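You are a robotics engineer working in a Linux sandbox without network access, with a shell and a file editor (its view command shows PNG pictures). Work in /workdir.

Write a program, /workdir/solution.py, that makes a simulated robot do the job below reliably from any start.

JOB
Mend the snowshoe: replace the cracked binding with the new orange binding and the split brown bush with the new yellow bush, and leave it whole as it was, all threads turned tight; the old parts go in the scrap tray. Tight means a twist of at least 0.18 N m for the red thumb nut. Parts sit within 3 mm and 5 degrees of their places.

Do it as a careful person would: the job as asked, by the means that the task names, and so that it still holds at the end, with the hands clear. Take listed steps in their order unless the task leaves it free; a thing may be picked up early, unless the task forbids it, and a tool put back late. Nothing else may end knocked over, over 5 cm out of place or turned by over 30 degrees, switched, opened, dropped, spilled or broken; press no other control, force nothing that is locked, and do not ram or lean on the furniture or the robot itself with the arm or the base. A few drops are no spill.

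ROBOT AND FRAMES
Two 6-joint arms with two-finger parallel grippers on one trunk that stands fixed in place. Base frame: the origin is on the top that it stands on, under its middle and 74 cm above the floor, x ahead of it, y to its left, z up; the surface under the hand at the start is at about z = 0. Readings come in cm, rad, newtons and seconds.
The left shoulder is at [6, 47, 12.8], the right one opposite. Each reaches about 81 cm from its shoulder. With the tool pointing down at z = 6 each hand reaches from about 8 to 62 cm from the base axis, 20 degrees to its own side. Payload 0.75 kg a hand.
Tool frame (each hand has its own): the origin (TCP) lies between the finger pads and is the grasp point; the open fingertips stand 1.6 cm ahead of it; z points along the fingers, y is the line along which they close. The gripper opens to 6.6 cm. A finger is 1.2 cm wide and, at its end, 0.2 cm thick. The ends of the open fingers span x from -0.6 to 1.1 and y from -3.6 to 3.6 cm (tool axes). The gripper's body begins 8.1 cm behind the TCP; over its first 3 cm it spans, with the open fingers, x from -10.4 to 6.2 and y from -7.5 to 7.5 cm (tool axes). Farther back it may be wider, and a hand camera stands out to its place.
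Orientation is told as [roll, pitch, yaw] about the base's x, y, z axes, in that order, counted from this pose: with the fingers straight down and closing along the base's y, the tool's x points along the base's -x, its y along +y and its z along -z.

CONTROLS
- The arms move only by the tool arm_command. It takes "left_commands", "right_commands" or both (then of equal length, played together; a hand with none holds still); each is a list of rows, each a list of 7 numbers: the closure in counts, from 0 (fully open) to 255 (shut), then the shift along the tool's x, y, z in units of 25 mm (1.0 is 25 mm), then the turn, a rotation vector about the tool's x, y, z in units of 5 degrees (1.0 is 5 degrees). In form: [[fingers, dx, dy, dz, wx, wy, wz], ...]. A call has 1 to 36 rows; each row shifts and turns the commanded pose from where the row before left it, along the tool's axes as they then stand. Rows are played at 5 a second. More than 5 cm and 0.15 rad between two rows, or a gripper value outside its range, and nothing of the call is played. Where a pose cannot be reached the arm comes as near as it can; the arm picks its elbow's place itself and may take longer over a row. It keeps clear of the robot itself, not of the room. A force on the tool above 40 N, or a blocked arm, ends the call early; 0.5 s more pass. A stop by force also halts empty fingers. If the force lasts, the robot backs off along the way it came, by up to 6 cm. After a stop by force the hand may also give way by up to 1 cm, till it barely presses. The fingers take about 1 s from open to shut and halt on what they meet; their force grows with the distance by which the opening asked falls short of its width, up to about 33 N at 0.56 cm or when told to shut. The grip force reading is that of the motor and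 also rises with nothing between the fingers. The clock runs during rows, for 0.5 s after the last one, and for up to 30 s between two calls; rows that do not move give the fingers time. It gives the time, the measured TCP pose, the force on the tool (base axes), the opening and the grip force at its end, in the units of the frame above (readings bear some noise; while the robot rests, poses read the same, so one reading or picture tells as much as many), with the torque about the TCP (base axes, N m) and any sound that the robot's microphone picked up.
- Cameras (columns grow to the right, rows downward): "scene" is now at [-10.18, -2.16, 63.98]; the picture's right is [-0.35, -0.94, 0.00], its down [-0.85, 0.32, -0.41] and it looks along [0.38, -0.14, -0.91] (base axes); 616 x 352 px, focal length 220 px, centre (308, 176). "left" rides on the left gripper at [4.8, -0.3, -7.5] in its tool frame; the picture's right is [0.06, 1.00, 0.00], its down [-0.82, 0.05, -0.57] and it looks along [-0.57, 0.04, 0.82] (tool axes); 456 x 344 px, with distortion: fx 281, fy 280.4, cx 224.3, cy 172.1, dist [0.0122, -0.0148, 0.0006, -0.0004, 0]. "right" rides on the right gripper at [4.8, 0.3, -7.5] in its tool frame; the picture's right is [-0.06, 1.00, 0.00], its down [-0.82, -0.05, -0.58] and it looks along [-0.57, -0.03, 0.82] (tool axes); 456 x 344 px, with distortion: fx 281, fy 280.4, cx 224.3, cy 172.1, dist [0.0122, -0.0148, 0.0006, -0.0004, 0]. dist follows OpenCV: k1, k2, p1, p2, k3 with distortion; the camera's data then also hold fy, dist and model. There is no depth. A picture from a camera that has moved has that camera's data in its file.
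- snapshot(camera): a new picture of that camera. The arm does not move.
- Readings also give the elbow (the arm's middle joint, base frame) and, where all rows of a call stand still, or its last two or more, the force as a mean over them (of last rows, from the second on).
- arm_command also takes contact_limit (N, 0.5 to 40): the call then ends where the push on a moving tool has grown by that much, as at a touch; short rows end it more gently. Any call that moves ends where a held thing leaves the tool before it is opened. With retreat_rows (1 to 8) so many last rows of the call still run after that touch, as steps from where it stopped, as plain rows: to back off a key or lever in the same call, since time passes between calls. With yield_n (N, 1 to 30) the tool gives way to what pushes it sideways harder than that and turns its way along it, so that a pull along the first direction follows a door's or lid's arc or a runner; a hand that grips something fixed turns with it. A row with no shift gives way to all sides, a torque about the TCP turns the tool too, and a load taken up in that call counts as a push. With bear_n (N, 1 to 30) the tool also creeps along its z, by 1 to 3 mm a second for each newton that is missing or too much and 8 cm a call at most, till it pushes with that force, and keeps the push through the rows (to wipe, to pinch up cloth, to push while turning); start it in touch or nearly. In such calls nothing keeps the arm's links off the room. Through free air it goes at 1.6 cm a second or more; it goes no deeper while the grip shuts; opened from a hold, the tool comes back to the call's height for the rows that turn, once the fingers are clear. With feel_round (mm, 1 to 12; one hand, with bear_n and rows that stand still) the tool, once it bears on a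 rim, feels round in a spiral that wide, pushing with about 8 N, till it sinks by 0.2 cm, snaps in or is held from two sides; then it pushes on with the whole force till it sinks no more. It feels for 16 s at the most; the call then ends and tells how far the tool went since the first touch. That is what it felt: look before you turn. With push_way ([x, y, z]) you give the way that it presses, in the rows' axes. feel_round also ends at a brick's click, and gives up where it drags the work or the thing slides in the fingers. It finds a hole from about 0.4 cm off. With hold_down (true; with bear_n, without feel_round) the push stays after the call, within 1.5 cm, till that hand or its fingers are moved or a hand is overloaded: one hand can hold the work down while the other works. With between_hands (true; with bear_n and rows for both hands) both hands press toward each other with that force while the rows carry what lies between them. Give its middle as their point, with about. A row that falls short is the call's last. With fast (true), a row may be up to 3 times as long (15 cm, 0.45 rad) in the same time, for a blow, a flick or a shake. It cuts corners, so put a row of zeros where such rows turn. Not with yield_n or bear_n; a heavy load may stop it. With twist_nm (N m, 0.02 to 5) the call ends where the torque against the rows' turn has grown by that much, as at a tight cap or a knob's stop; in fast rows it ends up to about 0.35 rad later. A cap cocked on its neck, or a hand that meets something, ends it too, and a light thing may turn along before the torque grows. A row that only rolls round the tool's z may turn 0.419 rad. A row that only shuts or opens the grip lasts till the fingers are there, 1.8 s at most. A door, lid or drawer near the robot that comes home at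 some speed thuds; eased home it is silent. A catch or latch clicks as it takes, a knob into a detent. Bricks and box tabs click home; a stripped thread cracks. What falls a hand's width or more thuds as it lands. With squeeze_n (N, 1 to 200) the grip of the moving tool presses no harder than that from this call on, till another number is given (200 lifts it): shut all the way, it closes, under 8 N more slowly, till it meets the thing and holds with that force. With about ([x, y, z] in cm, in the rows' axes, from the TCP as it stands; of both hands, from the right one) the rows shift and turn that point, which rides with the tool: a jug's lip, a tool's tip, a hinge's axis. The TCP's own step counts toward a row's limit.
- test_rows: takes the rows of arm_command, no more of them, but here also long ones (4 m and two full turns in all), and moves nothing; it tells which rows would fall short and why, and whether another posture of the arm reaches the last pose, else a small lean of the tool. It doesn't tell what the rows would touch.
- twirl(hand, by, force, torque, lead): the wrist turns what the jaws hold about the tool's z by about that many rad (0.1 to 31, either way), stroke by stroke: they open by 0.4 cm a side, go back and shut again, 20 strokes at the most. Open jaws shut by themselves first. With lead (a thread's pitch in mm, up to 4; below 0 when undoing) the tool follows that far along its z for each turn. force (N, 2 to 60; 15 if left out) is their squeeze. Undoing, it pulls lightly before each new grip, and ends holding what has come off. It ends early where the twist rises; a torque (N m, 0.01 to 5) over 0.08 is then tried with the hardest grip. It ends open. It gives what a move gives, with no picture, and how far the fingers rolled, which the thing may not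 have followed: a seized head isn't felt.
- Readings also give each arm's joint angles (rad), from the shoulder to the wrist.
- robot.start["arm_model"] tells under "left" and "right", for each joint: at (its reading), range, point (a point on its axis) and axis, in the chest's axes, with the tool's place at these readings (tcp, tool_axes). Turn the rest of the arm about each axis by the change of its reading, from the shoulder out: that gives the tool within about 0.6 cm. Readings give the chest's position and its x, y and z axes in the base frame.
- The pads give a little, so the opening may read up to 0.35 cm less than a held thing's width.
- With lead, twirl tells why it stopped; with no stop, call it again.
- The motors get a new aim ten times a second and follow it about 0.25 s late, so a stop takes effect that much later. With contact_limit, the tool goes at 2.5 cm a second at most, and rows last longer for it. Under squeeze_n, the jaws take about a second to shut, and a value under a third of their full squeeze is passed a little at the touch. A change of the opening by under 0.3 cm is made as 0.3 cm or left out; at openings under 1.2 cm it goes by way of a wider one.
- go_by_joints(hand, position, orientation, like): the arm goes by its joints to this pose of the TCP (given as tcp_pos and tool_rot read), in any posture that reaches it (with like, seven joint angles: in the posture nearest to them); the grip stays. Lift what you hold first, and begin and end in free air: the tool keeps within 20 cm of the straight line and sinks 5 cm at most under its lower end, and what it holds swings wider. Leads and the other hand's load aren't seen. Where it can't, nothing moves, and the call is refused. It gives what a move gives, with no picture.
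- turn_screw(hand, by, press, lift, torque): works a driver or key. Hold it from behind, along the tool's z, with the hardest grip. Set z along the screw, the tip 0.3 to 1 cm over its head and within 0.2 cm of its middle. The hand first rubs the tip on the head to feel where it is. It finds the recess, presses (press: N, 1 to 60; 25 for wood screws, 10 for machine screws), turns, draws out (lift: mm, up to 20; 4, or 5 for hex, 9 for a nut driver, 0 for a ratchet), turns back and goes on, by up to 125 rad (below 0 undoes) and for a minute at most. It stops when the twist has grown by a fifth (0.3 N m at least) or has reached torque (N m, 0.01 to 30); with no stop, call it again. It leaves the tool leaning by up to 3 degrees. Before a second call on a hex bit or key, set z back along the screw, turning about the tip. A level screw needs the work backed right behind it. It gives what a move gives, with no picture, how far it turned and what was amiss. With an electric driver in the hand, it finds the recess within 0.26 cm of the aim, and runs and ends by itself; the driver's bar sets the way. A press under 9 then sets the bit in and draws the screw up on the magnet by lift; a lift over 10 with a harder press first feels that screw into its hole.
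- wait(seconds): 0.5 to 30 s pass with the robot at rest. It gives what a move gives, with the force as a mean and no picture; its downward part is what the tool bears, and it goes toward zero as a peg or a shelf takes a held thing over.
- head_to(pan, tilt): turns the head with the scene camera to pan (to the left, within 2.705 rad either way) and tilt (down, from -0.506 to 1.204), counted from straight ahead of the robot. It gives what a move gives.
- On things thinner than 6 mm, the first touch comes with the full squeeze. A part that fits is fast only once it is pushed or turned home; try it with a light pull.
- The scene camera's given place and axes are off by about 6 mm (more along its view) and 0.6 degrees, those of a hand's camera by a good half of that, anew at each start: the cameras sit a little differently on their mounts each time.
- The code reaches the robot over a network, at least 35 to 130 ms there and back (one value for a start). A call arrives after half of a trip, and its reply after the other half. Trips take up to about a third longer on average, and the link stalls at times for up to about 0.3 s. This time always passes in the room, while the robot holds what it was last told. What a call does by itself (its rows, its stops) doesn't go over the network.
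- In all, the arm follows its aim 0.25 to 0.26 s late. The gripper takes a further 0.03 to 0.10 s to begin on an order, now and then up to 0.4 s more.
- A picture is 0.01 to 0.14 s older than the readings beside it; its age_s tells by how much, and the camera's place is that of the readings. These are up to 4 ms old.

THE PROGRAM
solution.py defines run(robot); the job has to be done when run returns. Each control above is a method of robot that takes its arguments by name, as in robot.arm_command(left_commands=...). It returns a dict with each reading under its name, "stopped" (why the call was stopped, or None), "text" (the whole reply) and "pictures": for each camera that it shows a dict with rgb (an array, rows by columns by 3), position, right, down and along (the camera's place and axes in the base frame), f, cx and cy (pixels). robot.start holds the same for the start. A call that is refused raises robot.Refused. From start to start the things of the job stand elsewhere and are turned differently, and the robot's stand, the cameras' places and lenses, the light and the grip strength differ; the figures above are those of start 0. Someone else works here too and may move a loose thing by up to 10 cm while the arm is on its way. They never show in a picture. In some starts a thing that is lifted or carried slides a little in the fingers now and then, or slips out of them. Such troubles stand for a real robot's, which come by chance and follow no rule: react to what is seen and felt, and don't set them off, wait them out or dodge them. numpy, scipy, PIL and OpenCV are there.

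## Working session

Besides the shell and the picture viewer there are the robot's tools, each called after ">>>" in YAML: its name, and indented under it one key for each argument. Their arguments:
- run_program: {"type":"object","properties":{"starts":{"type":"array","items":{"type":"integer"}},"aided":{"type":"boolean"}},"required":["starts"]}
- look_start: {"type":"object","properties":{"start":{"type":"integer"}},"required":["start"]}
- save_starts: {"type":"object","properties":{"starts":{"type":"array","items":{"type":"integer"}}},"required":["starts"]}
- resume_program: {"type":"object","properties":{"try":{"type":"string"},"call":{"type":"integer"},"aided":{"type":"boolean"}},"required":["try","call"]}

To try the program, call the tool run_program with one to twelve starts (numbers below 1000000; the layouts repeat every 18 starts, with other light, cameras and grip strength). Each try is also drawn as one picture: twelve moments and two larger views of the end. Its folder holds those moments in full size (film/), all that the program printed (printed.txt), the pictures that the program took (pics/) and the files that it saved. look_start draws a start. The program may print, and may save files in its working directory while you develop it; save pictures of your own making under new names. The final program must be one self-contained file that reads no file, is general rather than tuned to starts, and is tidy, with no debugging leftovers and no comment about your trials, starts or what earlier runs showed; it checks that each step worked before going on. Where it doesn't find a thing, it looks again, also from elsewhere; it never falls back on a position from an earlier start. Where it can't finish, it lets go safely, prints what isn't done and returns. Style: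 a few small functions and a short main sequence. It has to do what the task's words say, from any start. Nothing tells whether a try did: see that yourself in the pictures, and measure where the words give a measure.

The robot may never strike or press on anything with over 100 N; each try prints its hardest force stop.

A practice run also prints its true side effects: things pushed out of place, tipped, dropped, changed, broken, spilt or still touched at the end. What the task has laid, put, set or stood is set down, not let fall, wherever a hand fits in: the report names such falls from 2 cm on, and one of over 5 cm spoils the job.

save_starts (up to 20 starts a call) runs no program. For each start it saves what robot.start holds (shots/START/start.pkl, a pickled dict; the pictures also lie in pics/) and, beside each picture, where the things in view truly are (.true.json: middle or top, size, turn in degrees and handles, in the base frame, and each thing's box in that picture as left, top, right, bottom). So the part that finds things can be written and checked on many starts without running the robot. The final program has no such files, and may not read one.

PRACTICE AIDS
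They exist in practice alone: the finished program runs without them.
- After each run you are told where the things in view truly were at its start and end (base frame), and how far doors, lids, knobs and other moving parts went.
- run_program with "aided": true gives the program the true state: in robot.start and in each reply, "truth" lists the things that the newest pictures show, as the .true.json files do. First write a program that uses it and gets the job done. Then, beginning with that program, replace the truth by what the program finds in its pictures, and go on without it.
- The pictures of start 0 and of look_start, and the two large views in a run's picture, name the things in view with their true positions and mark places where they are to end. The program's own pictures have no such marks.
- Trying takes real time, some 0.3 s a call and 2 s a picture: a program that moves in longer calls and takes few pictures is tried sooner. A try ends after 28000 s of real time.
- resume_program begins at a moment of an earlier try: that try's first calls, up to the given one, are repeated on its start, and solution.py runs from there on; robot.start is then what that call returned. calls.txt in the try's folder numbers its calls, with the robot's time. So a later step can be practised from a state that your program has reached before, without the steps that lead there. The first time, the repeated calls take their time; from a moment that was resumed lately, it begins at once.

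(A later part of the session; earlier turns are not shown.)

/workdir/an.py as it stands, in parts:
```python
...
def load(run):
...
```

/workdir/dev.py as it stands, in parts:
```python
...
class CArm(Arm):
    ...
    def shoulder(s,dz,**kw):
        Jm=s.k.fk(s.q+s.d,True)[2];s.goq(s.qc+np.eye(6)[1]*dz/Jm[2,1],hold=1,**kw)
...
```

View /workdir/v/a.png

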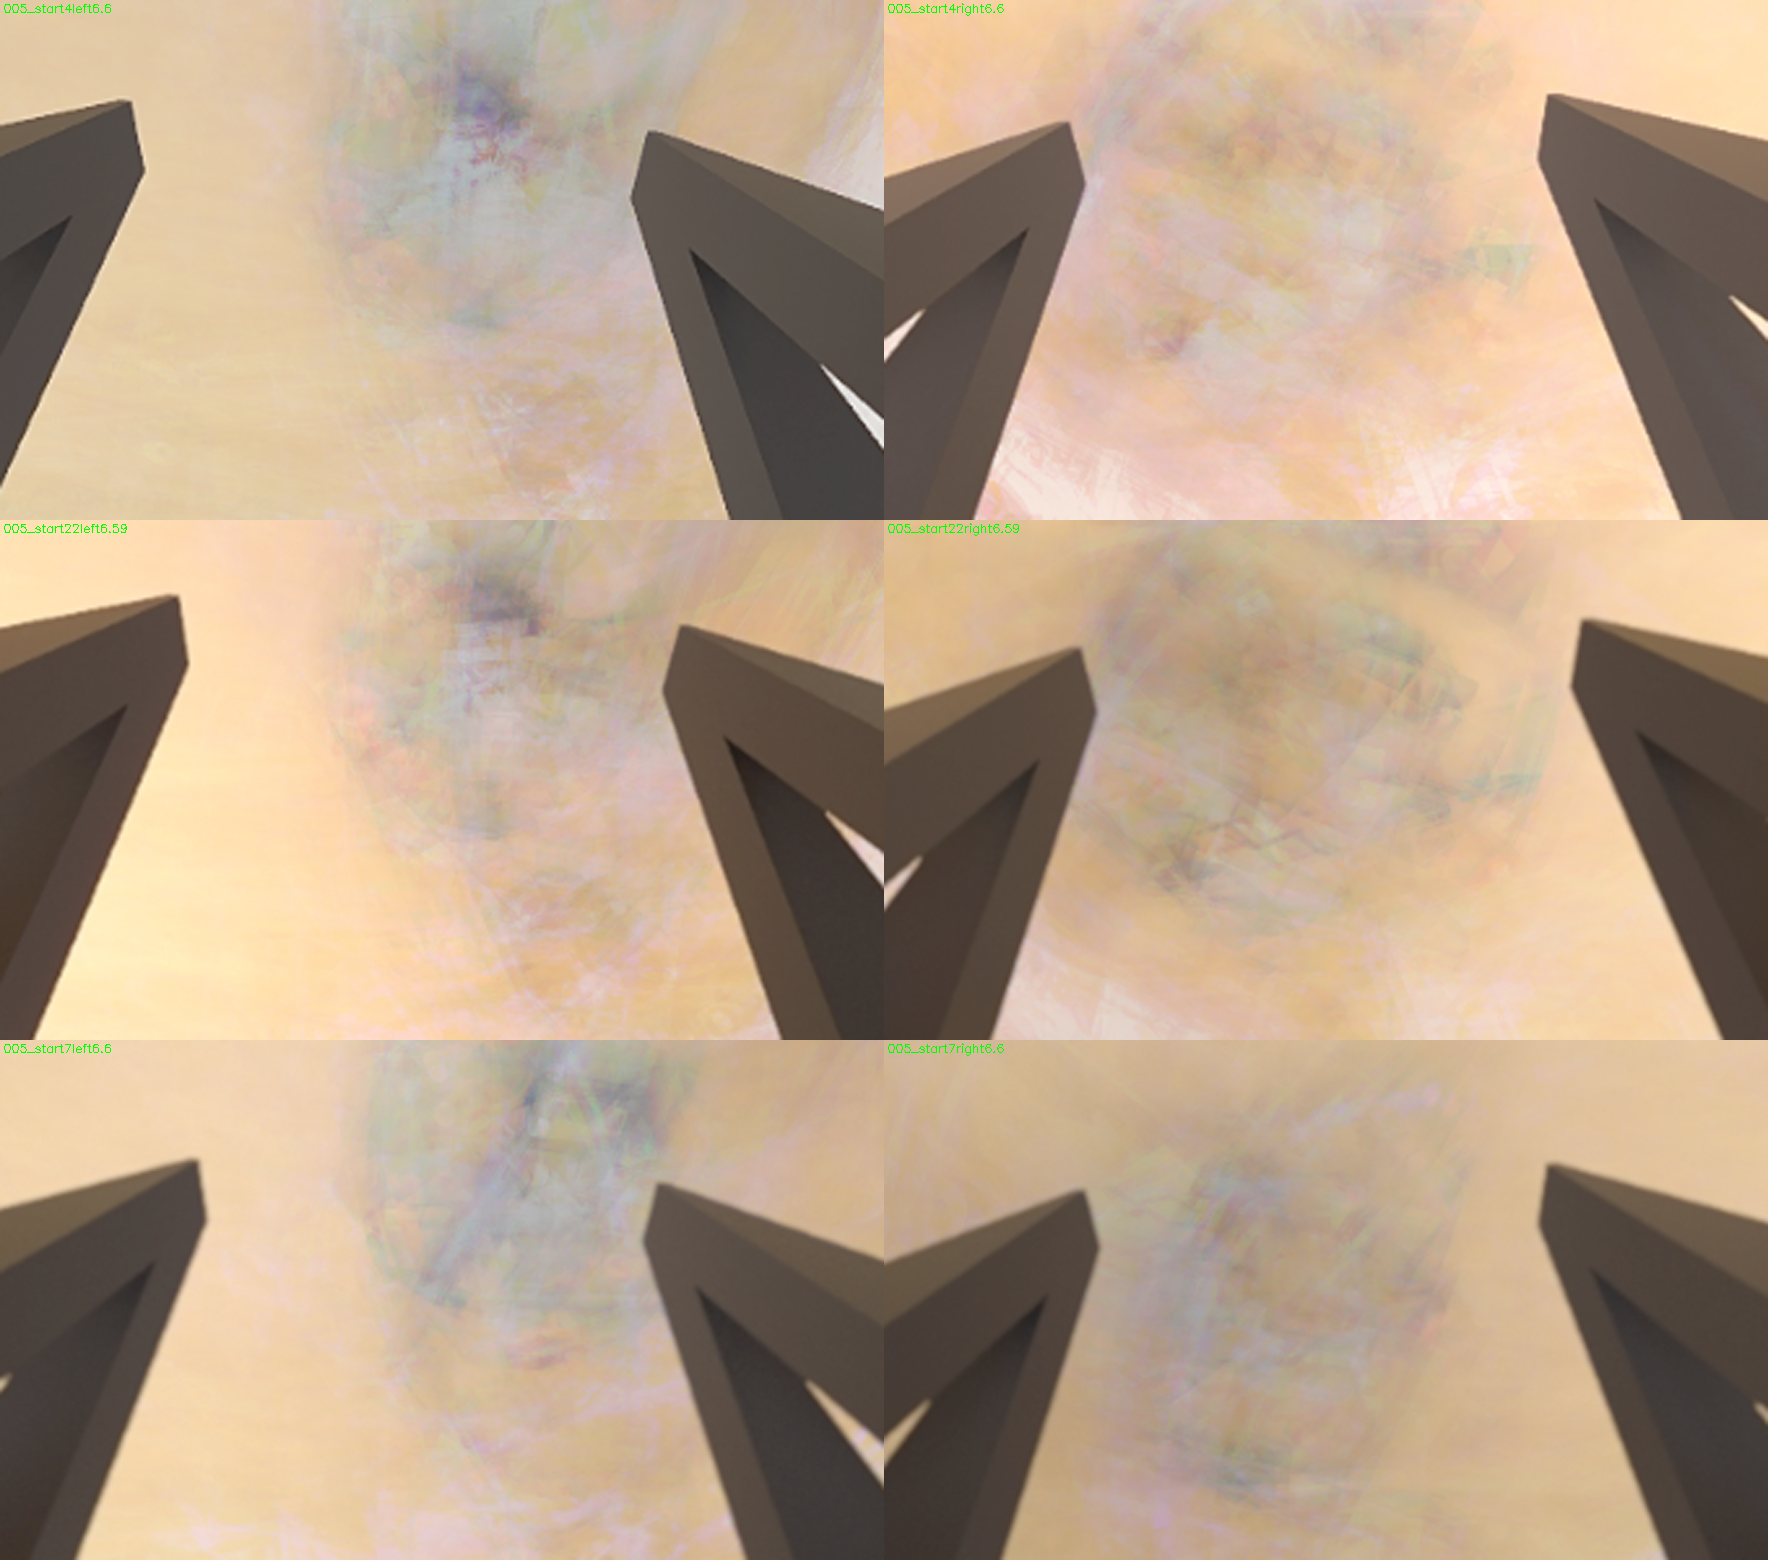

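```bash
cd /workdir && cat > core.py <<'P'
import numpy as np
from scipy.spatial.transform import Rotation as Rot

DOWN = np.diag([-1., 1, -1])
LINK_TO_TOOL = np.array([[0., 0, 1], [0, 1, 0], [-1, 0, 0]])
UP = np.array([0., 0, 1])


def turn(vector):
    return Rot.from_rotvec(vector).as_matrix()


def turn_of(matrix):
    return Rot.from_matrix(matrix).as_rotvec()


def facing(yaw, pitch=0.):
    return turn(UP * yaw) @ turn([0, pitch, 0]) @ DOWN


class Arm:
    def __init__(self, robot, side):
        self.robot, self.side = robot, side
        model = robot.start['arm_model'][side]
        chain = np.array([model['point'][i] for i in (1, 3, 5)] + [model['tcp']])
        self.shoulder = chain[0] + np.round(robot.start['chest position'], 1)
        self.links = np.linalg.norm(np.diff(chain, axis=0), axis=1)
        self.offset = np.zeros(6)
        self.closure = 0
        self.read(robot.start)
        self.aim = self.ik(self.fk(self.q)[0] + .45 * UP, DOWN)
        self.way = np.zeros(6)
        self.trim = np.zeros((3, 6))

    def fk(self, q):
        upper = Rot.from_euler('ZY', q[..., :2]).as_matrix()
        fore = upper @ turn(q[..., 2:3] * [0, 1, 0])
        hand = fore @ Rot.from_euler('XYX', q[..., 3:]).as_matrix()
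        pos = self.shoulder + sum(l * r[..., 0] for l, r in zip(self.links, (upper, fore, hand)))
        return pos, hand @ LINK_TO_TOOL

    def ik(self, pos, rot):
        a, b, c = self.links
        x, y, z = pos - c * rot[:, 2] - self.shoulder
        bend = np.arccos(np.clip((x * x + y * y + z * z - a * a - b * b) / (2 * a * b), -1, 1))
        lift = -np.arctan2(z, np.hypot(x, y)) - np.arctan2(b * np.sin(bend), a + b * np.cos(bend))
        fore = Rot.from_euler('ZY', [np.arctan2(y, x), lift + bend]).as_matrix()
        wrist = Rot.from_matrix(fore.T @ rot @ LINK_TO_TOOL.T).as_euler('XYX')
        return np.r_[np.arctan2(y, x), lift, bend, wrist]

    def read(self, reply):
        self.reply = reply
        rot = Rot.from_euler('xyz', reply[self.side + '_tool_rot']).as_matrix() @ DOWN
        self.q = self.ik(np.array(reply[self.side + '_tcp_pos']), rot)
        self.gap = reply[self.side + '_finger_gap']

    @property
    def pose(self):
        return self.fk(self.q + self.offset)

    def joints(self, pos, rot):
        q = self.ik(np.array(pos, float), rot) - self.offset
        q[5] = (q[5] + np.pi) % (2 * np.pi) - np.pi
        return q

    def lead(self, q, way):
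        fore = self.links[1] * np.cos(q[1] + q[2]) / 40
        whole = fore + self.links[0] * np.cos(q[1]) / 40
        friction = np.array([2, 17 * whole, 10 * fore, 2.5, 3.5, 3.3])
        sag = np.array([0, 15 * whole, 3 * fore, 0, 0, 0])
        return (way * friction - sag) / 1000 + self.trim[way.astype(int), range(6)]

    def send(self, rows, **options):
        for i in range(0, len(rows), 36):
            batch = [[self.closure, *map(float, row)] for row in rows[i:i + 36]]
            self.read(self.robot.arm_command(**{self.side + '_commands': batch}, **options))
            if self.reply['stopped'] or 'now the measured' in self.reply['text']:
                self.aim = self.q.copy()
                return False
        return True

    def play(self, aims, rest=1, **options):
        pos, rot = self.fk(np.array([self.aim, *aims]))
        back = rot[:-1].transpose(0, 2, 1)
        shifts = np.einsum('nij,nj->ni', back, np.diff(pos, axis=0)) / 2.5
        turns = np.degrees(turn_of(back @ rot[1:])) / 5
        self.aim = aims[-1].copy()
        return self.send([*np.round(np.c_[shifts, turns], 7), *np.zeros((rest, 6))], **options)

    def line(self, goal, step):
        ends = self.fk(np.array([self.q, goal]) + self.offset)[0] - self.shoulder
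        polar = np.c_[np.hypot(*ends.T[:2]), np.arctan2(ends[:, 1], ends[:, 0]), ends[:, 2]]
        length = np.linalg.norm(np.diff(polar, axis=0) * [1, polar[:, 0].max(), 1])
        d = goal - self.q
        swing = abs(d[5] - d[0]) + abs(d[3]) + abs(d[1] + d[2] + d[4])
        path = [self.q]
        for f in np.linspace(0, 1, int(max(length / step, swing / .125)) + 2)[1:]:
            r, angle, z = polar[0] + f * (polar[1] - polar[0])
            pos = self.shoulder + [r * np.cos(angle), r * np.sin(angle), z]
            path.append(self.joints(pos, self.fk(self.q + f * d + self.offset)[1]))
        return np.array(path)

    def move(self, pos, rot, step=3., learn=True, rest=2, **options):
        goal = self.joints(pos, rot)
        path, aims = self.line(goal, step), []
        for before, after in zip(path, path[1:]):
            self.way = np.where(abs(after - before) > 3e-4, np.sign(after - before), self.way)
            aims = aims or [before + self.lead(before, self.way)]
            aims.append(after + self.lead(after, self.way))
        done = self.play(aims, rest, **options)
        if done and learn:
            moved = abs(goal - path[0]) > .008
            self.trim[self.way.astype(int), range(6)] += .6 * moved * np.clip(goal - self.q, -.015, .015)
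        return done

    def centre(self, spot, tol=.04, tries=5):
        for _ in range(tries):
            pos = self.pose[0]
            miss = (spot - pos)[:2]
            if np.linalg.norm(miss) < tol:
                return
            slope = (self.fk(self.q + self.offset + 1e-3 * np.eye(6)[3:5])[0] - pos)[:, :2].T / 1e-3
            change = np.r_[0, 0, 0, np.linalg.solve(slope, miss), 0]
            change[abs(change) < 8e-4] = 0
            way = np.where(change, np.sign(change), self.way)
            self.play([self.aim + change + .5 * (way - self.way) * .003])
            self.way = way

    def roll(self, to, pace=.41, rest=1, **options):
        n = int(abs(to - self.aim[5]) / pace) + 1
        self.way[5] = np.sign(to - self.aim[5])
        return self.play(np.linspace(self.aim, np.r_[self.aim[:5], to], n + 1)[1:], rest, **options)

    def jaws(self, closure, **options):
        self.closure = closure
        self.send(np.zeros((1, 6)), **options)
P
cat > devtools.py <<'P'
import pickle,glob,os,numpy as np,cv2
np.set_printoptions(precision=2,suppress=True,linewidth=220)
class Log:
    def __init__(s,robot,n=0):
        s.r=robot;s.start=robot.start;s.Refused=robot.Refused;s.log=[('start',{},robot.start)];s.n=n;s.t=robot.start['time_s']
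    def __getattr__(s,n):
        if n.startswith('__'):raise AttributeError(n)
        def f(**k):
            r=getattr(s.r,n)(**k);s.n+=1;s.log.append((n,k,r));s.t=r.get('time_s',s.t)
            for l in r['text'].split('\n'):
                if n!='snapshot' and not l.startswith(('time_s','left_','right_','chest','head')):print(f'      |{s.n} {l}')
            return r
        return f
    def __reduce__(s): return (int,(s.n,))
    def save(s): pickle.dump(s.log,open('log.pkl','wb'))
def things(tr): return tr if isinstance(tr,list) else tr['things']
def show(a,tag,p=None):
    t,R=a.pose;r=a.reply;h=a.side
    print(f"{tag} #{a.robot.n} t={r['time_s']} p={t} tilt={np.round(np.degrees(R[:2,2]),1)} q5={a.q[5]:.2f} e={np.round(1000*(a.aim-a.q))} Fz={r[h+'_contact_force'][2]} Tz={r[h+'_ft_torque'][2]} gap={a.gap} ff={r[h+'_finger_force']}", '' if p is None else f'err={np.round(10*(t-p),1)}')
def truth(a,*names,cam=None):
    r=a.robot.snapshot(camera=cam or a.side);out=[t for t in things(r['truth']) if 'centre' in t]
    out=[t for t in out if any(n in t['name'] for n in names)]
    print('      T',a.robot.n,'; '.join(f"{t['name']} {t['centre']} {t['yaw']:.0f} {t['tilt']}" for t in out))
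    return out
def checkpoint(robot,name,state):
    pickle.dump((robot.n,state),open(f'ck_{name}.pkl','wb'));print('== checkpoint',name,robot.n,robot.t)
def restore(run,name):
    return pickle.load(open(f'/workdir/runs/{run}/ck_{name}.pkl','rb'))
P
cat > exp.py <<'P'
from core import *
from devtools import *
def az(a,p): return np.arctan2(p[1]-a.shoulder[1],p[0]-a.shoulder[0])
def at(p,z): return np.array([p[0],p[1],z],float)
def near(ts,p): return min(ts,key=lambda t:np.linalg.norm(np.array(t['centre'][:2])-p[:2]))
def over(a,p,z,R,step=3):
    a.move(at(p,z),R,step);show(a,' mv',at(p,z))
def land(a,p,z,R):
    a.move(at(p,z),R,.8);show(a,' ld',at(p,z));a.centre(at(p,z));show(a,' ct',at(p,z))
def lift(a,z,step=.6):
    p,R=a.pose;a.move(at(p,z),R,step,learn=False);show(a,' up',at(p,z))
def unscrew(a,p):
    R=facing(az(a,p));over(a,p,11,R);p=np.array(near(truth(a,'nut','shoe'),p)['centre'])
    a.jaws(100);a.roll(2.9);R=facing(az(a,p)-2.9);land(a,p,5.55,R)
    for i in range(8):
        a.jaws(255);a.roll(-2.9);show(a,'stroke')
        if i==7:break
        a.jaws(115);a.roll(2.9)
        if i in(2,4):land(a,p,5.6+.1*i,R)
    lift(a,9);truth(a,'nut','shoe');a.roll(0)
def put(a,p,z,high=9):
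    R=facing(az(a,p));over(a,p,high,R);a.move(at(p,z),R,.8,learn=False);show(a,' put',at(p,z));a.jaws(70);truth(a,'nut','bush','bind');lift(a,high,1.5)
def pull(a,p,yaw):
    R=facing(yaw);over(a,p,9,R);p=np.array(near(truth(a,'bush'),p)['centre']);a.jaws(100);land(a,p,4.25,R);a.jaws(255);show(a,'grip')
    for z in (4.6,5.0,5.6,6.5,9):
        a.move(at(p,z),R,.3,learn=False);show(a,' pull',at(p,z));truth(a,'bush','shoe')
P
cat > solution.py <<'P'
import sys; sys.path.insert(0,'/workdir')
from exp import *
def run(robot):
    robot=Log(robot)
    a=Arm(robot,'right');b=Arm(robot,'left');a.offset=np.array([36,7,-19,-77,2,-56])*1e-3;b.offset=np.array([-13,-7,5,11,18,16])*1e-3
    print(a.links,a.shoulder,a.q,robot.start['right_joint angles'])
    over(b,[28,35],22,facing(0))
    N,F=np.array([26.2,-4.5,0]),np.array([37.8,-4.5,0])
    over(a,N,20,facing(az(a,N)))
    unscrew(a,N);checkpoint(robot,'nut1',(a,b));put(a,[17,-12],1.8)
    pull(a,N,0);checkpoint(robot,'bush1',(a,b));put(a,[17,-3],1.75)
    over(a,N,11,facing(0))
    unscrew(a,F);lift(a,11);put(a,[19,-18],1.8,11)
    over(a,N,11,facing(0));over(a,F,11,facing(0))
    pull(a,F,0);lift(a,11);put(a,[21,-26],1.75,11)
    checkpoint(robot,'bare',(a,b))
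    robot.save()
P
```

```text
(no output)
```

>>> run_program:
  starts: [4]
  aided: true

```text
start 4: the program ran to its end; ended at 287 s after 160 calls; force stops 0; side effects: none; picture: runs/011_start4/film.png
truly, at the start (base frame, cm): orange binding middle [37.4, -38.3, 2.7], turned -79.0 degrees; yellow bush middle [37.8, -4.5, 3.1], turned -90.0 degrees; new yellow bush middle [15.1, -24.5, 0.6], turned 57.0 degrees; red thumb nut middle [37.8, -4.5, 4.4], turned -90.0 degrees; red thumb nut middle [26.2, -4.5, 4.4], turned -90.0 degrees; cracked binding middle [32.0, -1.0, 4.7], turned -90.0 degrees; scrap tray top [32.6, 40.2, 0.4], turned -104.0 degrees; blue snowshoe middle [32.0, 0.1, 2.5], turned -90.0 degrees; snowshoe leaflet middle [57.6, 4.2, 13.3], turned -90.0 degrees; scrap tray middle [32.6, 40.2, 1.8], turned -104.0 degrees
truly, at the end (base frame, cm): orange binding middle [37.4, -38.3, 2.7], turned -79.0 degrees; yellow bush middle [20.7, -25.9, 0.6], turned -31.0 degrees; new yellow bush middle [15.1, -24.5, 0.6], turned 57.0 degrees; red thumb nut middle [18.9, -17.8, 0.8], turned -106.0 degrees; red thumb nut middle [16.8, -11.8, 0.8], turned -114.0 degrees; cracked binding middle [32.1, -1.1, 4.7], turned -86.0 degrees; split brown bush middle [17.1, -2.9, 0.6], turned -10.0 degrees; scrap tray top [32.6, 40.2, 0.4], turned -104.0 degrees; scrap tray middle [32.6, 40.2, 1.8], turned -104.0 degrees; blue snowshoe middle [32.1, 0.0, 2.5], turned -86.0 degrees; snowshoe leaflet middle [57.6, 4.2, 13.3], turned -90.0 degrees
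oe leaflet [57.6, 4.2, 13.3] -90 0
      |149 right joints allow a turn about the tool's z of: [1.92, -4.014]
 pull #149 t=269.4 p=[38.11 -4.14  5.4 ] tilt=[-0.1  0. ] q5=0.98 e=[ -1. -49.  -4.   4.   1.   2.] Fz=-9.0 Tz=-0.05 gap=2.09 ff=32.7 err=[-0.9 -0.4 -2. ]
      T 150 yellow bush [38.1, -4.2, 3.9] -86 0; new yellow bush [15.1, -24.5, 0.6] 57 0; blue snowshoe [32.1, 0.1, 2.5] -86 0; snowshoe leaflet [57.6, 4.2, 13.3] -90 0
      |151 right joints allow a turn about the tool's z of: [1.92, -4.014]
 pull #151 t=271.4 p=[38.18 -4.17  6.33] tilt=[-0.1 -0.4] q5=0.98 e=[ -0. -55.   8.  -0. -11.  -0.] Fz=-9.8 Tz=-0.02 gap=2.09 ff=33.3 err=[-0.2 -0.7 -1.7]
      T 152 yellow bush [38.2, -4.3, 4.9] -86 1; new yellow bush [15.1, -24.5, 0.6] 57 0; blue snowshoe [32.1, 0.0, 2.5] -86 0; snowshoe leaflet [57.6, 4.2, 13.3] -90 0
      |153 right joints allow a turn about the tool's z of: [1.92, -4.014]
 pull #153 t=274.4 p=[38.23 -4.21  9.07] tilt=[ 0.4 -0.1] q5=0.99 e=[ -0. -44.  -5.   3.  -0.  -4.] Fz=-10.4 Tz=0.0 gap=2.09 ff=33.1 err=[ 0.3 -1.1  0.7]
      T 154 yellow bush [38.3, -4.3, 7.6] -86 0; new yellow bush [15.1, -24.5, 0.6] 57 0; blue snowshoe [32.1, 0.0, 2.5] -86 0; snowshoe leaflet [57.6, 4.2, 13.3] -90 0
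      |155 right joints allow a turn about the tool's z of: [1.92, -4.014]
 up #155 t=276.4 p=[38.18 -4.23 10.9 ] tilt=[ 0.3 -0.2] q5=0.99 e=[ -1. -51.   3.  -1.  -6.  -1.] Fz=-9.7 Tz=0.01 gap=2.09 ff=32.8 err=[-0.5 -0.2 -1. ]
      |156 right joints allow a turn about the tool's z of: [2.967, -2.967]
 mv #156 t=279.5 p=[ 20.82 -26.06  11.06] tilt=[-0.1  0.1] q5=0.06 e=[ -2. -22.  12.   2.  -8. -11.] Fz=2.3 Tz=0.02 gap=2.09 ff=33.1 err=[-1.8 -0.6  0.6]
      |157 right joints allow a turn about the tool's z of: [2.967, -2.967]
 put #157 t=283.1 p=[ 21.   -25.97   2.19] tilt=[0.4 1. ] q5=0.04 e=[ 1. 15.  6. -1. -7.  4.] Fz=10.4 Tz=0.0 gap=2.09 ff=32.8 err=[-0.   0.3  4.4]
      |158 right joints allow a turn about the tool's z of: [2.967, -2.967]
      T 159 orange binding [37.4, -38.3, 2.7] -79 0; yellow bush [20.7, -25.9, 0.6] -31 0; new yellow bush [15.1, -24.5, 0.6] 57 0; red thumb nut [18.9, -17.8, 0.8] -106 0; red thumb nut [16.8, -11.8, 0.8] -114 0; cracked binding [32.1, -1.1, 4.7] -86 0
      |160 right joints allow a turn about the tool's z of: [2.967, -2.967]
 up #160 t=286.6 p=[ 20.64 -26.26  10.72] tilt=[0.5 0.6] q5=0.06 e=[ -6. -17. -12.   7.   1.  -8.] Fz=-10.2 Tz=-0.03 gap=4.78 ff=0.1 err=[-3.1 -2.6 -2.8]
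== checkpoint bare 160 286.6
```

```bash
cd /workdir && sed -i "s/if n!='snapshot' and not l.startswith(('time_s','left_','right_','chest','head'))/if n!='snapshot' and not l.startswith(('time_s','left_','right_','chest','head','left joints allow','right joints allow'))/" devtools.py && grep -v "joints allow" runs/011_start4/printed.txt | sed 's/; snowshoe leaflet.*//' | cut -c1-190 | head -100; tail -3 runs/011_start4/calls.txt | cut -c1-200
```

```text
[30.59 30.   19.98] [  6.  -47.   12.8] [ 0.61 -1.24  1.22  0.    1.6   0.61] [0.614, 0.136, 0.0, 1.414, 0.002, 1.606, 0.613]
 mv #1 t=3.1 p=[27.77 35.2  21.93] tilt=[-0.2  0. ] q5=-0.51 e=[ -2. -13.  -3.  -1.  -6.  -4.] Fz=7.2 Tz=0.05 gap=6.6 ff=0.0 err=[-2.3  2.  -0.7]
 mv #2 t=6.1 p=[26.15 -4.71 19.95] tilt=[ 0.1 -0.2] q5=0.06 e=[  2.   9. -22.   6.   6.  -6.] Fz=-7.6 Tz=-0.04 gap=6.6 ff=0.0 err=[-0.5 -2.1 -0.5]
 mv #3 t=7.9 p=[26.1  -4.56 10.69] tilt=[-0.3 -0.3] q5=0.05 e=[ 2.  3.  1.  1. -2.  3.] Fz=7.4 Tz=0.05 gap=6.6 ff=0.0 err=[-1.  -0.6 -3.1]
      T 4 red thumb nut [37.8, -4.5, 4.4] -90 0; red thumb nut [26.2, -4.5, 4.4] -90 0; blue snowshoe [32.0, 0.1, 2.5] -90 0
 ld #7 t=13.8 p=[26.29 -4.5   5.56] tilt=[ 0.2 -0.1] q5=2.96 e=[-2.  3.  4.  2. -3.  2.] Fz=6.8 Tz=0.06 gap=4.01 ff=0.1 err=[ 0.9 -0.   0.1]
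 ct #12 t=18.5 p=[26.18 -4.56  5.26] tilt=[-0.  -0.3] q5=2.97 e=[-2. -0. -1.  4.  2. -7.] Fz=1.3 Tz=-0.03 gap=4.01 ff=0.1 err=[-0.2 -0.6 -2.9]
stroke #14 t=23.2 p=[26.18 -4.55  5.28] tilt=[-0.1 -0.2] q5=-2.89 e=[ -2.  -1.   1.   2.   1. -10.] Fz=5.0 Tz=-0.05 gap=2.35 ff=32.5 
stroke #18 t=32.7 p=[26.19 -4.53  5.29] tilt=[-0.1 -0.2] q5=-2.89 e=[-2. -1.  1.  2.  1. -6.] Fz=4.4 Tz=-0.01 gap=2.33 ff=32.9 
stroke #22 t=42.1 p=[26.19 -4.67  5.2 ] tilt=[-0.1 -0.6] q5=-2.89 e=[-2. -2.  0.  5. -3. -9.] Fz=9.1 Tz=0.01 gap=2.47 ff=32.5 
 ld #25 t=48.1 p=[26.21 -4.4   5.73] tilt=[-0.   0.3] q5=2.95 e=[ -2. -39. -17.   1.  11.   5.] Fz=-9.2 Tz=-0.01 gap=3.67 ff=0.0 err=[ 0.1  1.  -0.7]
 ct #30 t=52.9 p=[26.08 -4.43  6.07] tilt=[-0.6 -0.1] q5=2.96 e=[ -1. -38.  -6.   1.   2.  -3.] Fz=-7.4 Tz=-0.06 gap=3.67 ff=0.1 err=[-1.2  0.7  2.7]
stroke #32 t=57.6 p=[26.17 -4.53  6.17] tilt=[-0.5 -0.2] q5=-2.89 e=[  0. -36.  -5.   5.  -2. -10.] Fz=0.3 Tz=0.0 gap=2.3 ff=32.9 
stroke #36 t=67.0 p=[26.04 -4.27  6.44] tilt=[-0.3  0.3] q5=-2.89 e=[ -4. -33.  -1.   2.   0.  -6.] Fz=0.3 Tz=-0.04 gap=2.33 ff=33.1 
 ld #39 t=73.1 p=[26.28 -4.5   6.12] tilt=[ 0.2 -0.2] q5=2.95 e=[-3.  3.  9.  3. -9.  5.] Fz=6.7 Tz=0.06 gap=3.62 ff=0.0 err=[0.8 0.  1.2]
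 ct #40 t=74.0 p=[26.23 -4.51  5.98] tilt=[ 0.1 -0.3] q5=2.96 e=[-3.  0.  8.  8. -4. -5.] Fz=6.1 Tz=0.03 gap=3.62 ff=0.0 err=[ 0.3 -0.1 -0.2]
stroke #42 t=78.7 p=[26.26 -4.52  6.  ] tilt=[-0.2 -0.1] q5=-2.89 e=[ 0.  2.  6.  2. -2. -6.] Fz=5.3 Tz=-0.03 gap=2.4 ff=33.0 
stroke #46 t=88.2 p=[26.25 -4.67  5.62] tilt=[-0.4 -0.6] q5=-2.89 e=[ 1. -5.  3.  3. -2. -7.] Fz=9.2 Tz=0.03 gap=2.3 ff=33.4 
stroke #50 t=97.7 p=[26.24 -4.66  5.59] tilt=[-0.3 -0.5] q5=-2.89 e=[ 1. -4.  1.  3.  2. -8.] Fz=5.0 Tz=-0.04 gap=2.45 ff=33.0 
 up #51 t=100.0 p=[26.26 -4.55  9.05] tilt=[-0.5 -0.6] q5=-2.90 e=[ -2. -44.  -6.   3.  -0.  -1.] Fz=-9.1 Tz=-0.02 gap=2.45 ff=32.9 err=[0.2 1.2 0.5]
      T 52 red thumb nut [37.9, -4.0, 4.4] -87 0; red thumb nut [26.4, -4.5, 8.5] 47 1; blue snowshoe [31.8, 0.3, 2.5] -87 0
== checkpoint nut1 53 102.4
 mv #54 t=104.5 p=[ 16.92 -11.95   8.7 ] tilt=[ 0.  -0.2] q5=0.07 e=[ -2. -37.   5.   6.  -1.  -7.] Fz=0.2 Tz=0.05 gap=2.45 ff=33.3 err=[-0.8  0.5 -3. ]
 put #55 t=107.5 p=[ 17.06 -12.02   1.8 ] tilt=[-0.  -0.1] q5=0.05 e=[-0.  2.  7.  4. -7. -1.] Fz=6.4 Tz=0.12 gap=2.45 ff=32.9 err=[ 0.6 -0.2  0. ]
      T 57 orange binding [37.4, -38.3, 2.7] -79 0; yellow bush [37.9, -4.0, 3.1] -87 0; new yellow bush [15.1, -24.5, 0.6] 57 0; red thumb nut [37.9, -4.0, 4.4] -87 0; red thumb nut [16.8, 
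 up #58 t=110.9 p=[ 17.07 -11.97   9.18] tilt=[-0.1 -0.4] q5=0.05 e=[ -3. -37.  -6.   5.  -3.  -3.] Fz=-10.5 Tz=-0.03 gap=4.75 ff=0.0 err=[-0.   0.9  1.8]
 mv #59 t=114.2 p=[26.16 -4.36  9.06] tilt=[-0.2 -0.2] q5=1.18 e=[-4. -3. -4.  3. -2.  1.] Fz=-3.6 Tz=-0.01 gap=4.75 ff=0.1 err=[-0.4  1.4  0.6]
      T 60 yellow bush [37.9, -4.0, 3.1] -87 0; new yellow bush [15.1, -24.5, 0.6] 57 0; split brown bush [26.3, -4.6, 3.1] -87 0
 ld #62 t=117.8 p=[26.37 -4.48  4.38] tilt=[ 0.1 -0. ] q5=1.18 e=[ -3.  -3.  15.   6. -10.  -1.] Fz=6.9 Tz=0.05 gap=4.06 ff=0.1 err=[0.7 1.2 1.3]
 ct #63 t=118.7 p=[26.27 -4.61  4.23] tilt=[-0.1 -0.3] q5=1.18 e=[-4. -3.  9.  5.  1. -0.] Fz=4.6 Tz=0.0 gap=4.06 ff=0.1 err=[-0.3 -0.1 -0.2]
grip #64 t=119.9 p=[26.27 -4.67  4.22] tilt=[-0.2 -0.4] q5=1.18 e=[-3. -3.  9.  4. -3.  1.] Fz=2.7 Tz=-0.04 gap=2.09 ff=32.9 
 pull #65 t=121.4 p=[26.33 -4.61  4.54] tilt=[-0.2 -0.1] q5=1.18 e=[ -1. -46.  -5.   2.  -2.   3.] Fz=-10.0 Tz=-0.03 gap=2.09 ff=33.4 err=[ 0.3 -0.1 -0.6]
      T 66 yellow bush [37.9, -4.0, 3.1] -87 0; new yellow bush [15.1, -24.5, 0.6] 57 0; split brown bush [26.4, -4.6, 3.4] -87 0; blue snowshoe [31.8, 0.3, 2.5] -87 0
 pull #67 t=123.0 p=[26.38 -4.62  4.98] tilt=[ 0.3 -0.2] q5=1.18 e=[ -1. -43.  -8.   4.   2.  -2.] Fz=-9.7 Tz=-0.04 gap=2.09 ff=33.0 err=[ 0.8 -0.2 -0.2]
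      T 68 yellow bush [37.9, -4.0, 3.1] -87 0; new yellow bush [15.1, -24.5, 0.6] 57 0; split brown bush [26.4, -4.6, 3.8] -87 0; blue snowshoe [31.9, 0.3, 2.5] -87 0
 pull #69 t=124.8 p=[26.27 -4.55  5.51] tilt=[-0.1  0. ] q5=1.17 e=[ -0. -45.  -8.   2.   3.   4.] Fz=-10.1 Tz=-0.05 gap=2.09 ff=32.7 err=[-0.3  0.5 -0.9]
      T 70 yellow bush [37.9, -4.0, 3.1] -87 0; new yellow bush [15.1, -24.5, 0.6] 57 0; split brown bush [26.3, -4.5, 4.4] -86 0; blue snowshoe [31.9, 0.3, 2.5] -87 0
 pull #71 t=126.8 p=[26.38 -4.54  6.63] tilt=[ 0.2 -0.1] q5=1.18 e=[ -1. -44.  -2.   1.  -4.   2.] Fz=-10.2 Tz=-0.04 gap=2.09 ff=33.1 err=[0.8 0.6 1.3]
      T 72 yellow bush [37.9, -4.0, 3.1] -87 0; new yellow bush [15.1, -24.5, 0.6] 57 0; split brown bush [26.5, -4.5, 5.5] -87 0; blue snowshoe [31.9, 0.3, 2.5] -87 0
 pull #73 t=129.6 p=[26.2  -4.56  9.1 ] tilt=[-0.   0.1] q5=1.18 e=[ -2. -41.  -8.   3.   0.  -1.] Fz=-8.9 Tz=-0.06 gap=2.09 ff=32.7 err=[-1.   0.4  1. ]
      T 74 yellow bush [37.9, -4.0, 3.1] -87 0; new yellow bush [15.1, -24.5, 0.6] 57 0; split brown bush [26.3, -4.5, 7.9] -87 0; blue snowshoe [31.9, 0.3, 2.5] -87 0
== checkpoint bush1 74 129.6
 mv #75 t=133.1 p=[17.   -3.01  9.08] tilt=[0.1 0. ] q5=0.05 e=[ -1. -39.  11.   7.  -9.  -4.] Fz=1.0 Tz=0.04 gap=2.09 ff=32.5 err=[-0.  -0.1  0.8]
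 put #76 t=136.2 p=[17.05 -3.08  1.89] tilt=[-0.1 -0.1] q5=0.05 e=[  1.   2.  10.   3. -13.   3.] Fz=6.8 Tz=0.07 gap=2.09 ff=33.1 err=[ 0.5 -0.8  1.4]
      T 78 orange binding [37.4, -38.3, 2.7] -79 0; yellow bush [37.9, -4.0, 3.1] -87 0; new yellow bush [15.1, -24.5, 0.6] 57 0; red thumb nut [37.9, -4.0, 4.4] -87 0; red thumb nut [16.8, 
 up #79 t=139.6 p=[17.14 -3.26  9.07] tilt=[ 0.1 -0.5] q5=0.04 e=[ -0. -40.  -6.   6.  -6.   2.] Fz=-9.1 Tz=-0.08 gap=4.78 ff=0.0 err=[ 0.3 -0.9  0.7]
 mv #80 t=142.9 p=[26.11 -4.36 11.29] tilt=[0.  0.1] q5=1.18 e=[-6. -1. -1.  4. -5. -1.] Fz=-5.0 Tz=-0.01 gap=4.78 ff=0.2 err=[-0.9  1.4  2.9]
 mv #81 t=145.7 p=[37.89 -4.51 11.02] tilt=[-0.2  0.1] q5=0.06 e=[-2. -4.  2.  0. -6. -6.] Fz=-6.4 Tz=-0.08 gap=4.78 ff=0.0 err=[ 0.9 -0.1  0.2]
      T 82 red thumb nut [37.9, -4.0, 4.4] -87 0; red thumb nut [16.8, -11.8, 0.8] -114 0; blue snowshoe [31.9, 0.3, 2.5] -87 0
 ld #85 t=151.4 p=[38.02 -4.09  5.57] tilt=[-0.   0.3] q5=2.95 e=[ 4.  1.  5.  0. -2.  5.] Fz=6.8 Tz=0.01 gap=3.98 ff=0.1 err=[ 1.2 -0.9  0.2]
 ct #89 t=155.2 p=[37.88 -4.03  5.27] tilt=[-0.4  0.2] q5=2.95 e=[  2.  -5.   7.  -3. -11.   3.] Fz=3.3 Tz=0.02 gap=3.98 ff=0.0 err=[-0.2 -0.3 -2.8]
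stroke #91 t=160.1 p=[37.8  -4.06  5.32] tilt=[-0.3 -0.2] q5=-2.89 e=[ -1.  -5.   8.   3. -17.  -8.] Fz=5.2 Tz=-0.01 gap=2.3 ff=32.8 
stroke #95 t=169.5 p=[37.88 -4.04  5.17] tilt=[-0.2 -0.1] q5=-2.89 e=[  0.  -8.   8.   3. -11.  -7.] Fz=3.2 Tz=0.02 gap=2.45 ff=32.8 
stroke #99 t=179.1 p=[37.92 -4.03  4.93] tilt=[-0.4 -0.1] q5=-2.89 e=[  1. -12.   8.   0.  -8. -10.] Fz=3.1 Tz=-0.03 gap=2.21 ff=33.1 
 ld #102 t=185.4 p=[38.08 -4.08  5.67] tilt=[ 0.2 -0.2] q5=2.96 e=[  1. -50.   1.   3.  -4.   4.] Fz=-9.2 Tz=0.03 gap=3.6 ff=0.1 err=[ 1.8 -0.8 -1.3]
 ct #104 t=187.3 p=[37.88 -4.    5.84] tilt=[-0.3  0.1] q5=2.96 e=[  1. -48.   3.  -2.  -7.   1.] Fz=-7.6 Tz=-0.06 gap=3.6 ff=0.1 err=[-0.2 -0.   0.4]
stroke #106 t=192.0 p=[37.95 -4.08  5.97] tilt=[-0.1 -0.2] q5=-2.89 e=[  1. -47.   7.   4. -13.  -8.] Fz=-1.8 Tz=-0.03 gap=2.33 ff=32.8 
stroke #110 t=201.8 p=[37.99 -3.93  6.09] tilt=[0.2 0.2] q5=-2.89 e=[ -1. -45.   7.   5.  -6. -10.] Fz=0.2 Tz=-0.05 gap=2.47 ff=33.3 
 ld #113 t=207.9 p=[37.96 -3.95  6.22] tilt=[ 0.2 -0. ] q5=2.96 e=[ -1. -48.  15.   0. -10.   2.] Fz=-0.5 Tz=0.08 gap=3.58 ff=0.1 err=[0.6 0.5 2.2]
 ct #118 t=212.8 p=[37.87 -4.02  6.24] tilt=[-0.  0.] q5=2.95 e=[ -1. -45.   9.  -6. -15.   5.] Fz=-7.1 Tz=-0.05 gap=3.58 ff=0.1 err=[-0.3 -0.2  2.4]
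stroke #120 t=217.6 p=[37.93 -4.03  6.31] tilt=[ 0.4 -0. ] q5=-2.90 e=[ -2. -43.   8.   1. -13.  -5.] Fz=-0.1 Tz=0.02 gap=2.3 ff=32.9 
stroke #124 t=227.2 p=[38.08 -3.96  6.47] tilt=[0.7 0.2] q5=-2.90 e=[ -1. -42.  12.   3. -10.  -4.] Fz=-0.2 Tz=0.0 gap=2.47 ff=32.7 
stroke #128 t=236.8 p=[38.21 -3.98  6.57] tilt=[0.9 0.5] q5=-2.90 e=[  1. -38.   8.   2.  -3.  -3.] Fz=2.1 Tz=0.02 gap=2.45 ff=33.0 
 up #129 t=238.9 p=[38.27 -3.94  8.89] tilt=[0.8 0.1] q5=-2.90 e=[ -1. -59.  15.  -0. -15.  -1.] Fz=-10.5 Tz=-0.01 gap=2.45 ff=33.0 err=[ 0.6  0.4 -1.1]
      T 130 red thumb nut [38.3, -4.1, 7.4] 50 0; red thumb nut [16.8, -11.8, 0.8] -114 0; blue snowshoe [32.1, 0.1, 2.5] -86 0
 up #132 t=243.1 p=[38.4  -3.84 10.79] tilt=[1.5 0.6] q5=0.00 e=[ -1. -53.   1.   1.  -3.   1.] Fz=-9.8 Tz=0.02 gap=2.45 ff=33.2 err=[ 0.6  0.1 -2.1]
 mv #133 t=246.1 p=[ 19.1  -17.92  11.18] tilt=[ 0.  -0.2] q5=0.06 e=[  0. -34.  22.   6. -14.  -1.] Fz=2.2 Tz=0.08 gap=2.45 ff=33.2 err=[1.  0.8 1.8]
 put #134 t=249.6 p=[ 18.99 -18.03   2.26] tilt=[-0.   0.3] q5=0.05 e=[  1.  13.  17.   2. -20.   3.] Fz=21.9 Tz=0.04 gap=2.45 ff=32.6 err=[-0.1 -0.3  4.6]
      T 136 orange binding [37.4, -38.3, 2.7] -79 0; yellow bush [38.2, -4.1, 3.1] -86 0; new yellow bush [15.1, -24.5, 0.6] 57 0; red thumb nut [18.9, -17.8, 0.8] -106 0; red thumb nut [16.
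 up #137 t=253.4 p=[ 18.74 -18.27  10.87] tilt=[-0.2  0.1] q5=0.06 e=[ -3. -29.  -8.   4.   0.  -6.] Fz=-10.5 Tz=-0.03 gap=4.75 ff=0.0 err=[-1.9 -1.4 -1.3]
 mv #138 t=256.5 p=[26.18 -4.38 10.68] tilt=[ 0.2 -0.3] q5=1.18 e=[-6. -9.  3.  2. -1.  1.] Fz=-4.4 Tz=-0.01 gap=4.75 ff=0.0 err=[-0.2  1.2 -3.2]
 mv #139 t=258.7 p=[37.77 -4.51 10.79] tilt=[-0.4 -0.2] q5=0.98 e=[ -4. -12.   6.   1.  -8.   0.] Fz=-2.8 Tz=-0.03 gap=4.75 ff=0.1 err=[-0.3 -0.1 -2.1]
 mv #140 t=260.0 p=[37.83 -4.58  9.01] tilt=[-0.   0.1] q5=0.98 e=[ 2. -7. 14. -4. -8.  5.] Fz=6.6 Tz=0.05 gap=4.75 ff=0.0 err=[ 0.3 -0.8  0.1]
      T 141 yellow bush [38.2, -4.1, 3.1] -86 0; new yellow bush [15.1, -24.5, 0.6] 57 0
 ld #143 t=263.6 p=[38.22 -4.08  4.55] tilt=[0.  0.2] q5=0.98 e=[  1.  -5.  17.   3. -12.   3.] Fz=4.7 Tz=0.07 gap=4.03 ff=0.1 err=[0.2 0.2 3. ]
 ct #143 t=263.6 p=[38.22 -4.08  4.55] tilt=[0.  0.2] q5=0.98 e=[  1.  -5.  17.   3. -12.   3.] Fz=4.7 Tz=0.07 gap=4.03 ff=0.1 err=[0.2 0.2 3. ]
grip #144 t=264.8 p=[38.21 -4.08  4.55] tilt=[0.  0.2] q5=0.98 e=[  1.  -4.  16.   3. -11.   3.] Fz=3.4 Tz=0.02 gap=2.09 ff=33.6 
 pull #145 t=266.1 p=[38.21 -4.11  4.59] tilt=[0. 0.] q5=0.98 e=[ 0. -6.  4. -3. -5.  2.] Fz=0.7 Tz=0.05 gap=2.09 ff=32.8 err=[ 0.1 -0.1 -0.1]
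      T 146 yellow bush [38.2, -4.2, 3.1] -86 0; new yellow bush [15.1, -24.5, 0.6] 57 0; blue snowshoe [32.1, 0.1, 2.5] -86 0
 pull #147 t=267.8 p=[38.26 -4.09  5.04] tilt=[ 0.1 -0. ] q5=0.98 e=[ -0. -51.   7.  -1.  -6.   1.] Fz=-4.1 Tz=-0.01 gap=2.09 ff=33.0 err=[0.6 0.1 0.4]
      T 148 yellow bush [38.3, -4.2, 3.6] -86 0; new yellow bush [15.1, -24.5, 0.6] 57 0; blue snowshoe [32.1, 0.1, 2.5] -86 0
 pull #149 t=269.4 p=[38.11 -4.14  5.4 ] tilt=[-0.1  0. ] q5=0.98 e=[ -1. -49.  -4.   4.   1.   2.] Fz=-9.0 Tz=-0.05 gap=2.09 ff=32.7 err=[-0.9 -0.4 -2. ]
      T 150 yellow bush [38.1, -4.2, 3.9] -86 0; new yellow bush [15.1, -24.5, 0.6] 57 0; blue snowshoe [32.1, 0.1, 2.5] -86 0
 pull #151 t=271.4 p=[38.18 -4.17  6.33] tilt=[-0.1 -0.4] q5=0.98 e=[ -0. -55.   8.  -0. -11.  -0.] Fz=-9.8 Tz=-0.02 gap=2.09 ff=33.3 err=[-0.2 -0.7 -1.7]
      T 152 yellow bush [38.2, -4.3, 4.9] -86 1; new yellow bush [15.1, -24.5, 0.6] 57 0; blue snowshoe [32.1, 0.0, 2.5] -86 0
 pull #153 t=274.4 p=[38.23 -4.21  9.07] tilt=[ 0.4 -0.1] q5=0.99 e=[ -0. -44.  -5.   3.  -0.  -4.] Fz=-10.4 Tz=0.0 gap=2.09 ff=33.1 err=[ 0.3 -1.1  0.7]
      T 154 yellow bush [38.3, -4.3, 7.6] -86 0; new yellow bush [15.1, -24.5, 0.6] 57 0; blue snowshoe [32.1, 0.0, 2.5] -86 0
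 up #155 t=276.4 p=[38.18 -4.23 10.9 ] tilt=[ 0.3 -0.2] q5=0.99 e=[ -1. -51.   3.  -1.  -6.  -1.] Fz=-9.7 Tz=0.01 gap=2.09 ff=32.8 err=[-0.5 -0.2 -1. ]
 mv #156 t=279.5 p=[ 20.82 -26.06  11.06] tilt=[-0.1  0.1] q5=0.06 e=[ -2. -22.  12.   2.  -8. -11.] Fz=2.3 Tz=0.02 gap=2.09 ff=33.1 err=[-1.8 -0.6  0.6]
 put #157 t=283.1 p=[ 21.   -25.97   2.19] tilt=[0.4 1. ] q5=0.04 e=[ 1. 15.  6. -1. -7.  4.] Fz=10.4 Tz=0.0 gap=2.09 ff=32.8 err=[-0.   0.3  4.4]
      T 159 orange binding [37.4, -38.3, 2.7] -79 0; yellow bush [20.7, -25.9, 0.6] -31 0; new yellow bush [15.1, -24.5, 0.6] 57 0; red thumb nut [18.9, -17.8, 0.8] -106 0; red thumb nut [16
 up #160 t=286.6 p=[ 20.64 -26.26  10.72] tilt=[0.5 0.6] q5=0.06 e=[ -6. -17. -12.   7.   1.  -8.] Fz=-10.2 Tz=-0.03 gap=4.78 ff=0.1 err=[-3.1 -2.6 -2.8]
== checkpoint bare 160 286.6
158 284.2 s arm_command
159 284.3 s snapshot
160 286.6 s arm_command
```

```bash
cd /workdir
cat >> exp.py <<'P'
def resume(robot,run,name):
    n,state=restore(run,name);robot=Log(robot,n)
    for a in state:
        if hasattr(a,'robot'):a.robot=robot
    return robot,state
def park(a):
    way=a.way.copy();way[1]=0
    a.play([a.aim+a.lead(a.q,way)*[0,1,0,0,0,0]-a.lead(a.q,a.way)*[0,1,0,0,0,0]],0);a.way=way
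def named(a,name,cam=None):
    return [t for t in truth(a,name,cam=cam)][0]
P
cat > solution.py <<'P'
import sys; sys.path.insert(0,'/workdir')
from exp import *
def run(robot):
    robot,(a,b)=resume(robot,'011_start4','bare')
    S=np.array([32.3,-4.3,0]);yaw=np.radians(4)
    over(a,S,14,facing(0));t=named(a,'cracked');print(t)
    H=np.array(t['handles'][0]);R=facing(yaw)
    over(a,H,12,R);a.jaws(90);land(a,H,7.5,R);truth(a,'cracked');a.jaws(255);show(a,'grip');truth(a,'cracked','shoe')
    for z in(8.3,9.3,12):
        lift(a,z,.4);truth(a,'cracked','shoe')
    checkpoint(robot,'oldup',(a,b))
    lift(a,14);over(a,[50,-25],14,R);a.move([50,-25,5.4],R,.8,learn=False);show(a,'put');a.jaws(70);truth(a,'cracked');lift(a,14,1.5)
    over(a,[26,-4],16,facing(0));truth(a,'shoe');over(a,[33,-4],9,facing(0));truth(a,'shoe')
    over(a,[30,-38],18,facing(0));t=named(a,'orange');print(t)
    H=np.array(t['handles'][0]);R=facing(np.radians(t['yaw']+90))
    over(a,H,12,R);truth(a,'orange');a.jaws(90);land(a,H,5.5,R);truth(a,'orange');a.jaws(255);show(a,'grip');truth(a,'orange')
    lift(a,13);truth(a,'orange')
    over(a,S+[-.36,5.2,0],13,facing(yaw));truth(a,'orange','shoe')
    checkpoint(robot,'newup',(a,b))
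    robot.save()
P
```

```text
(no output)
```

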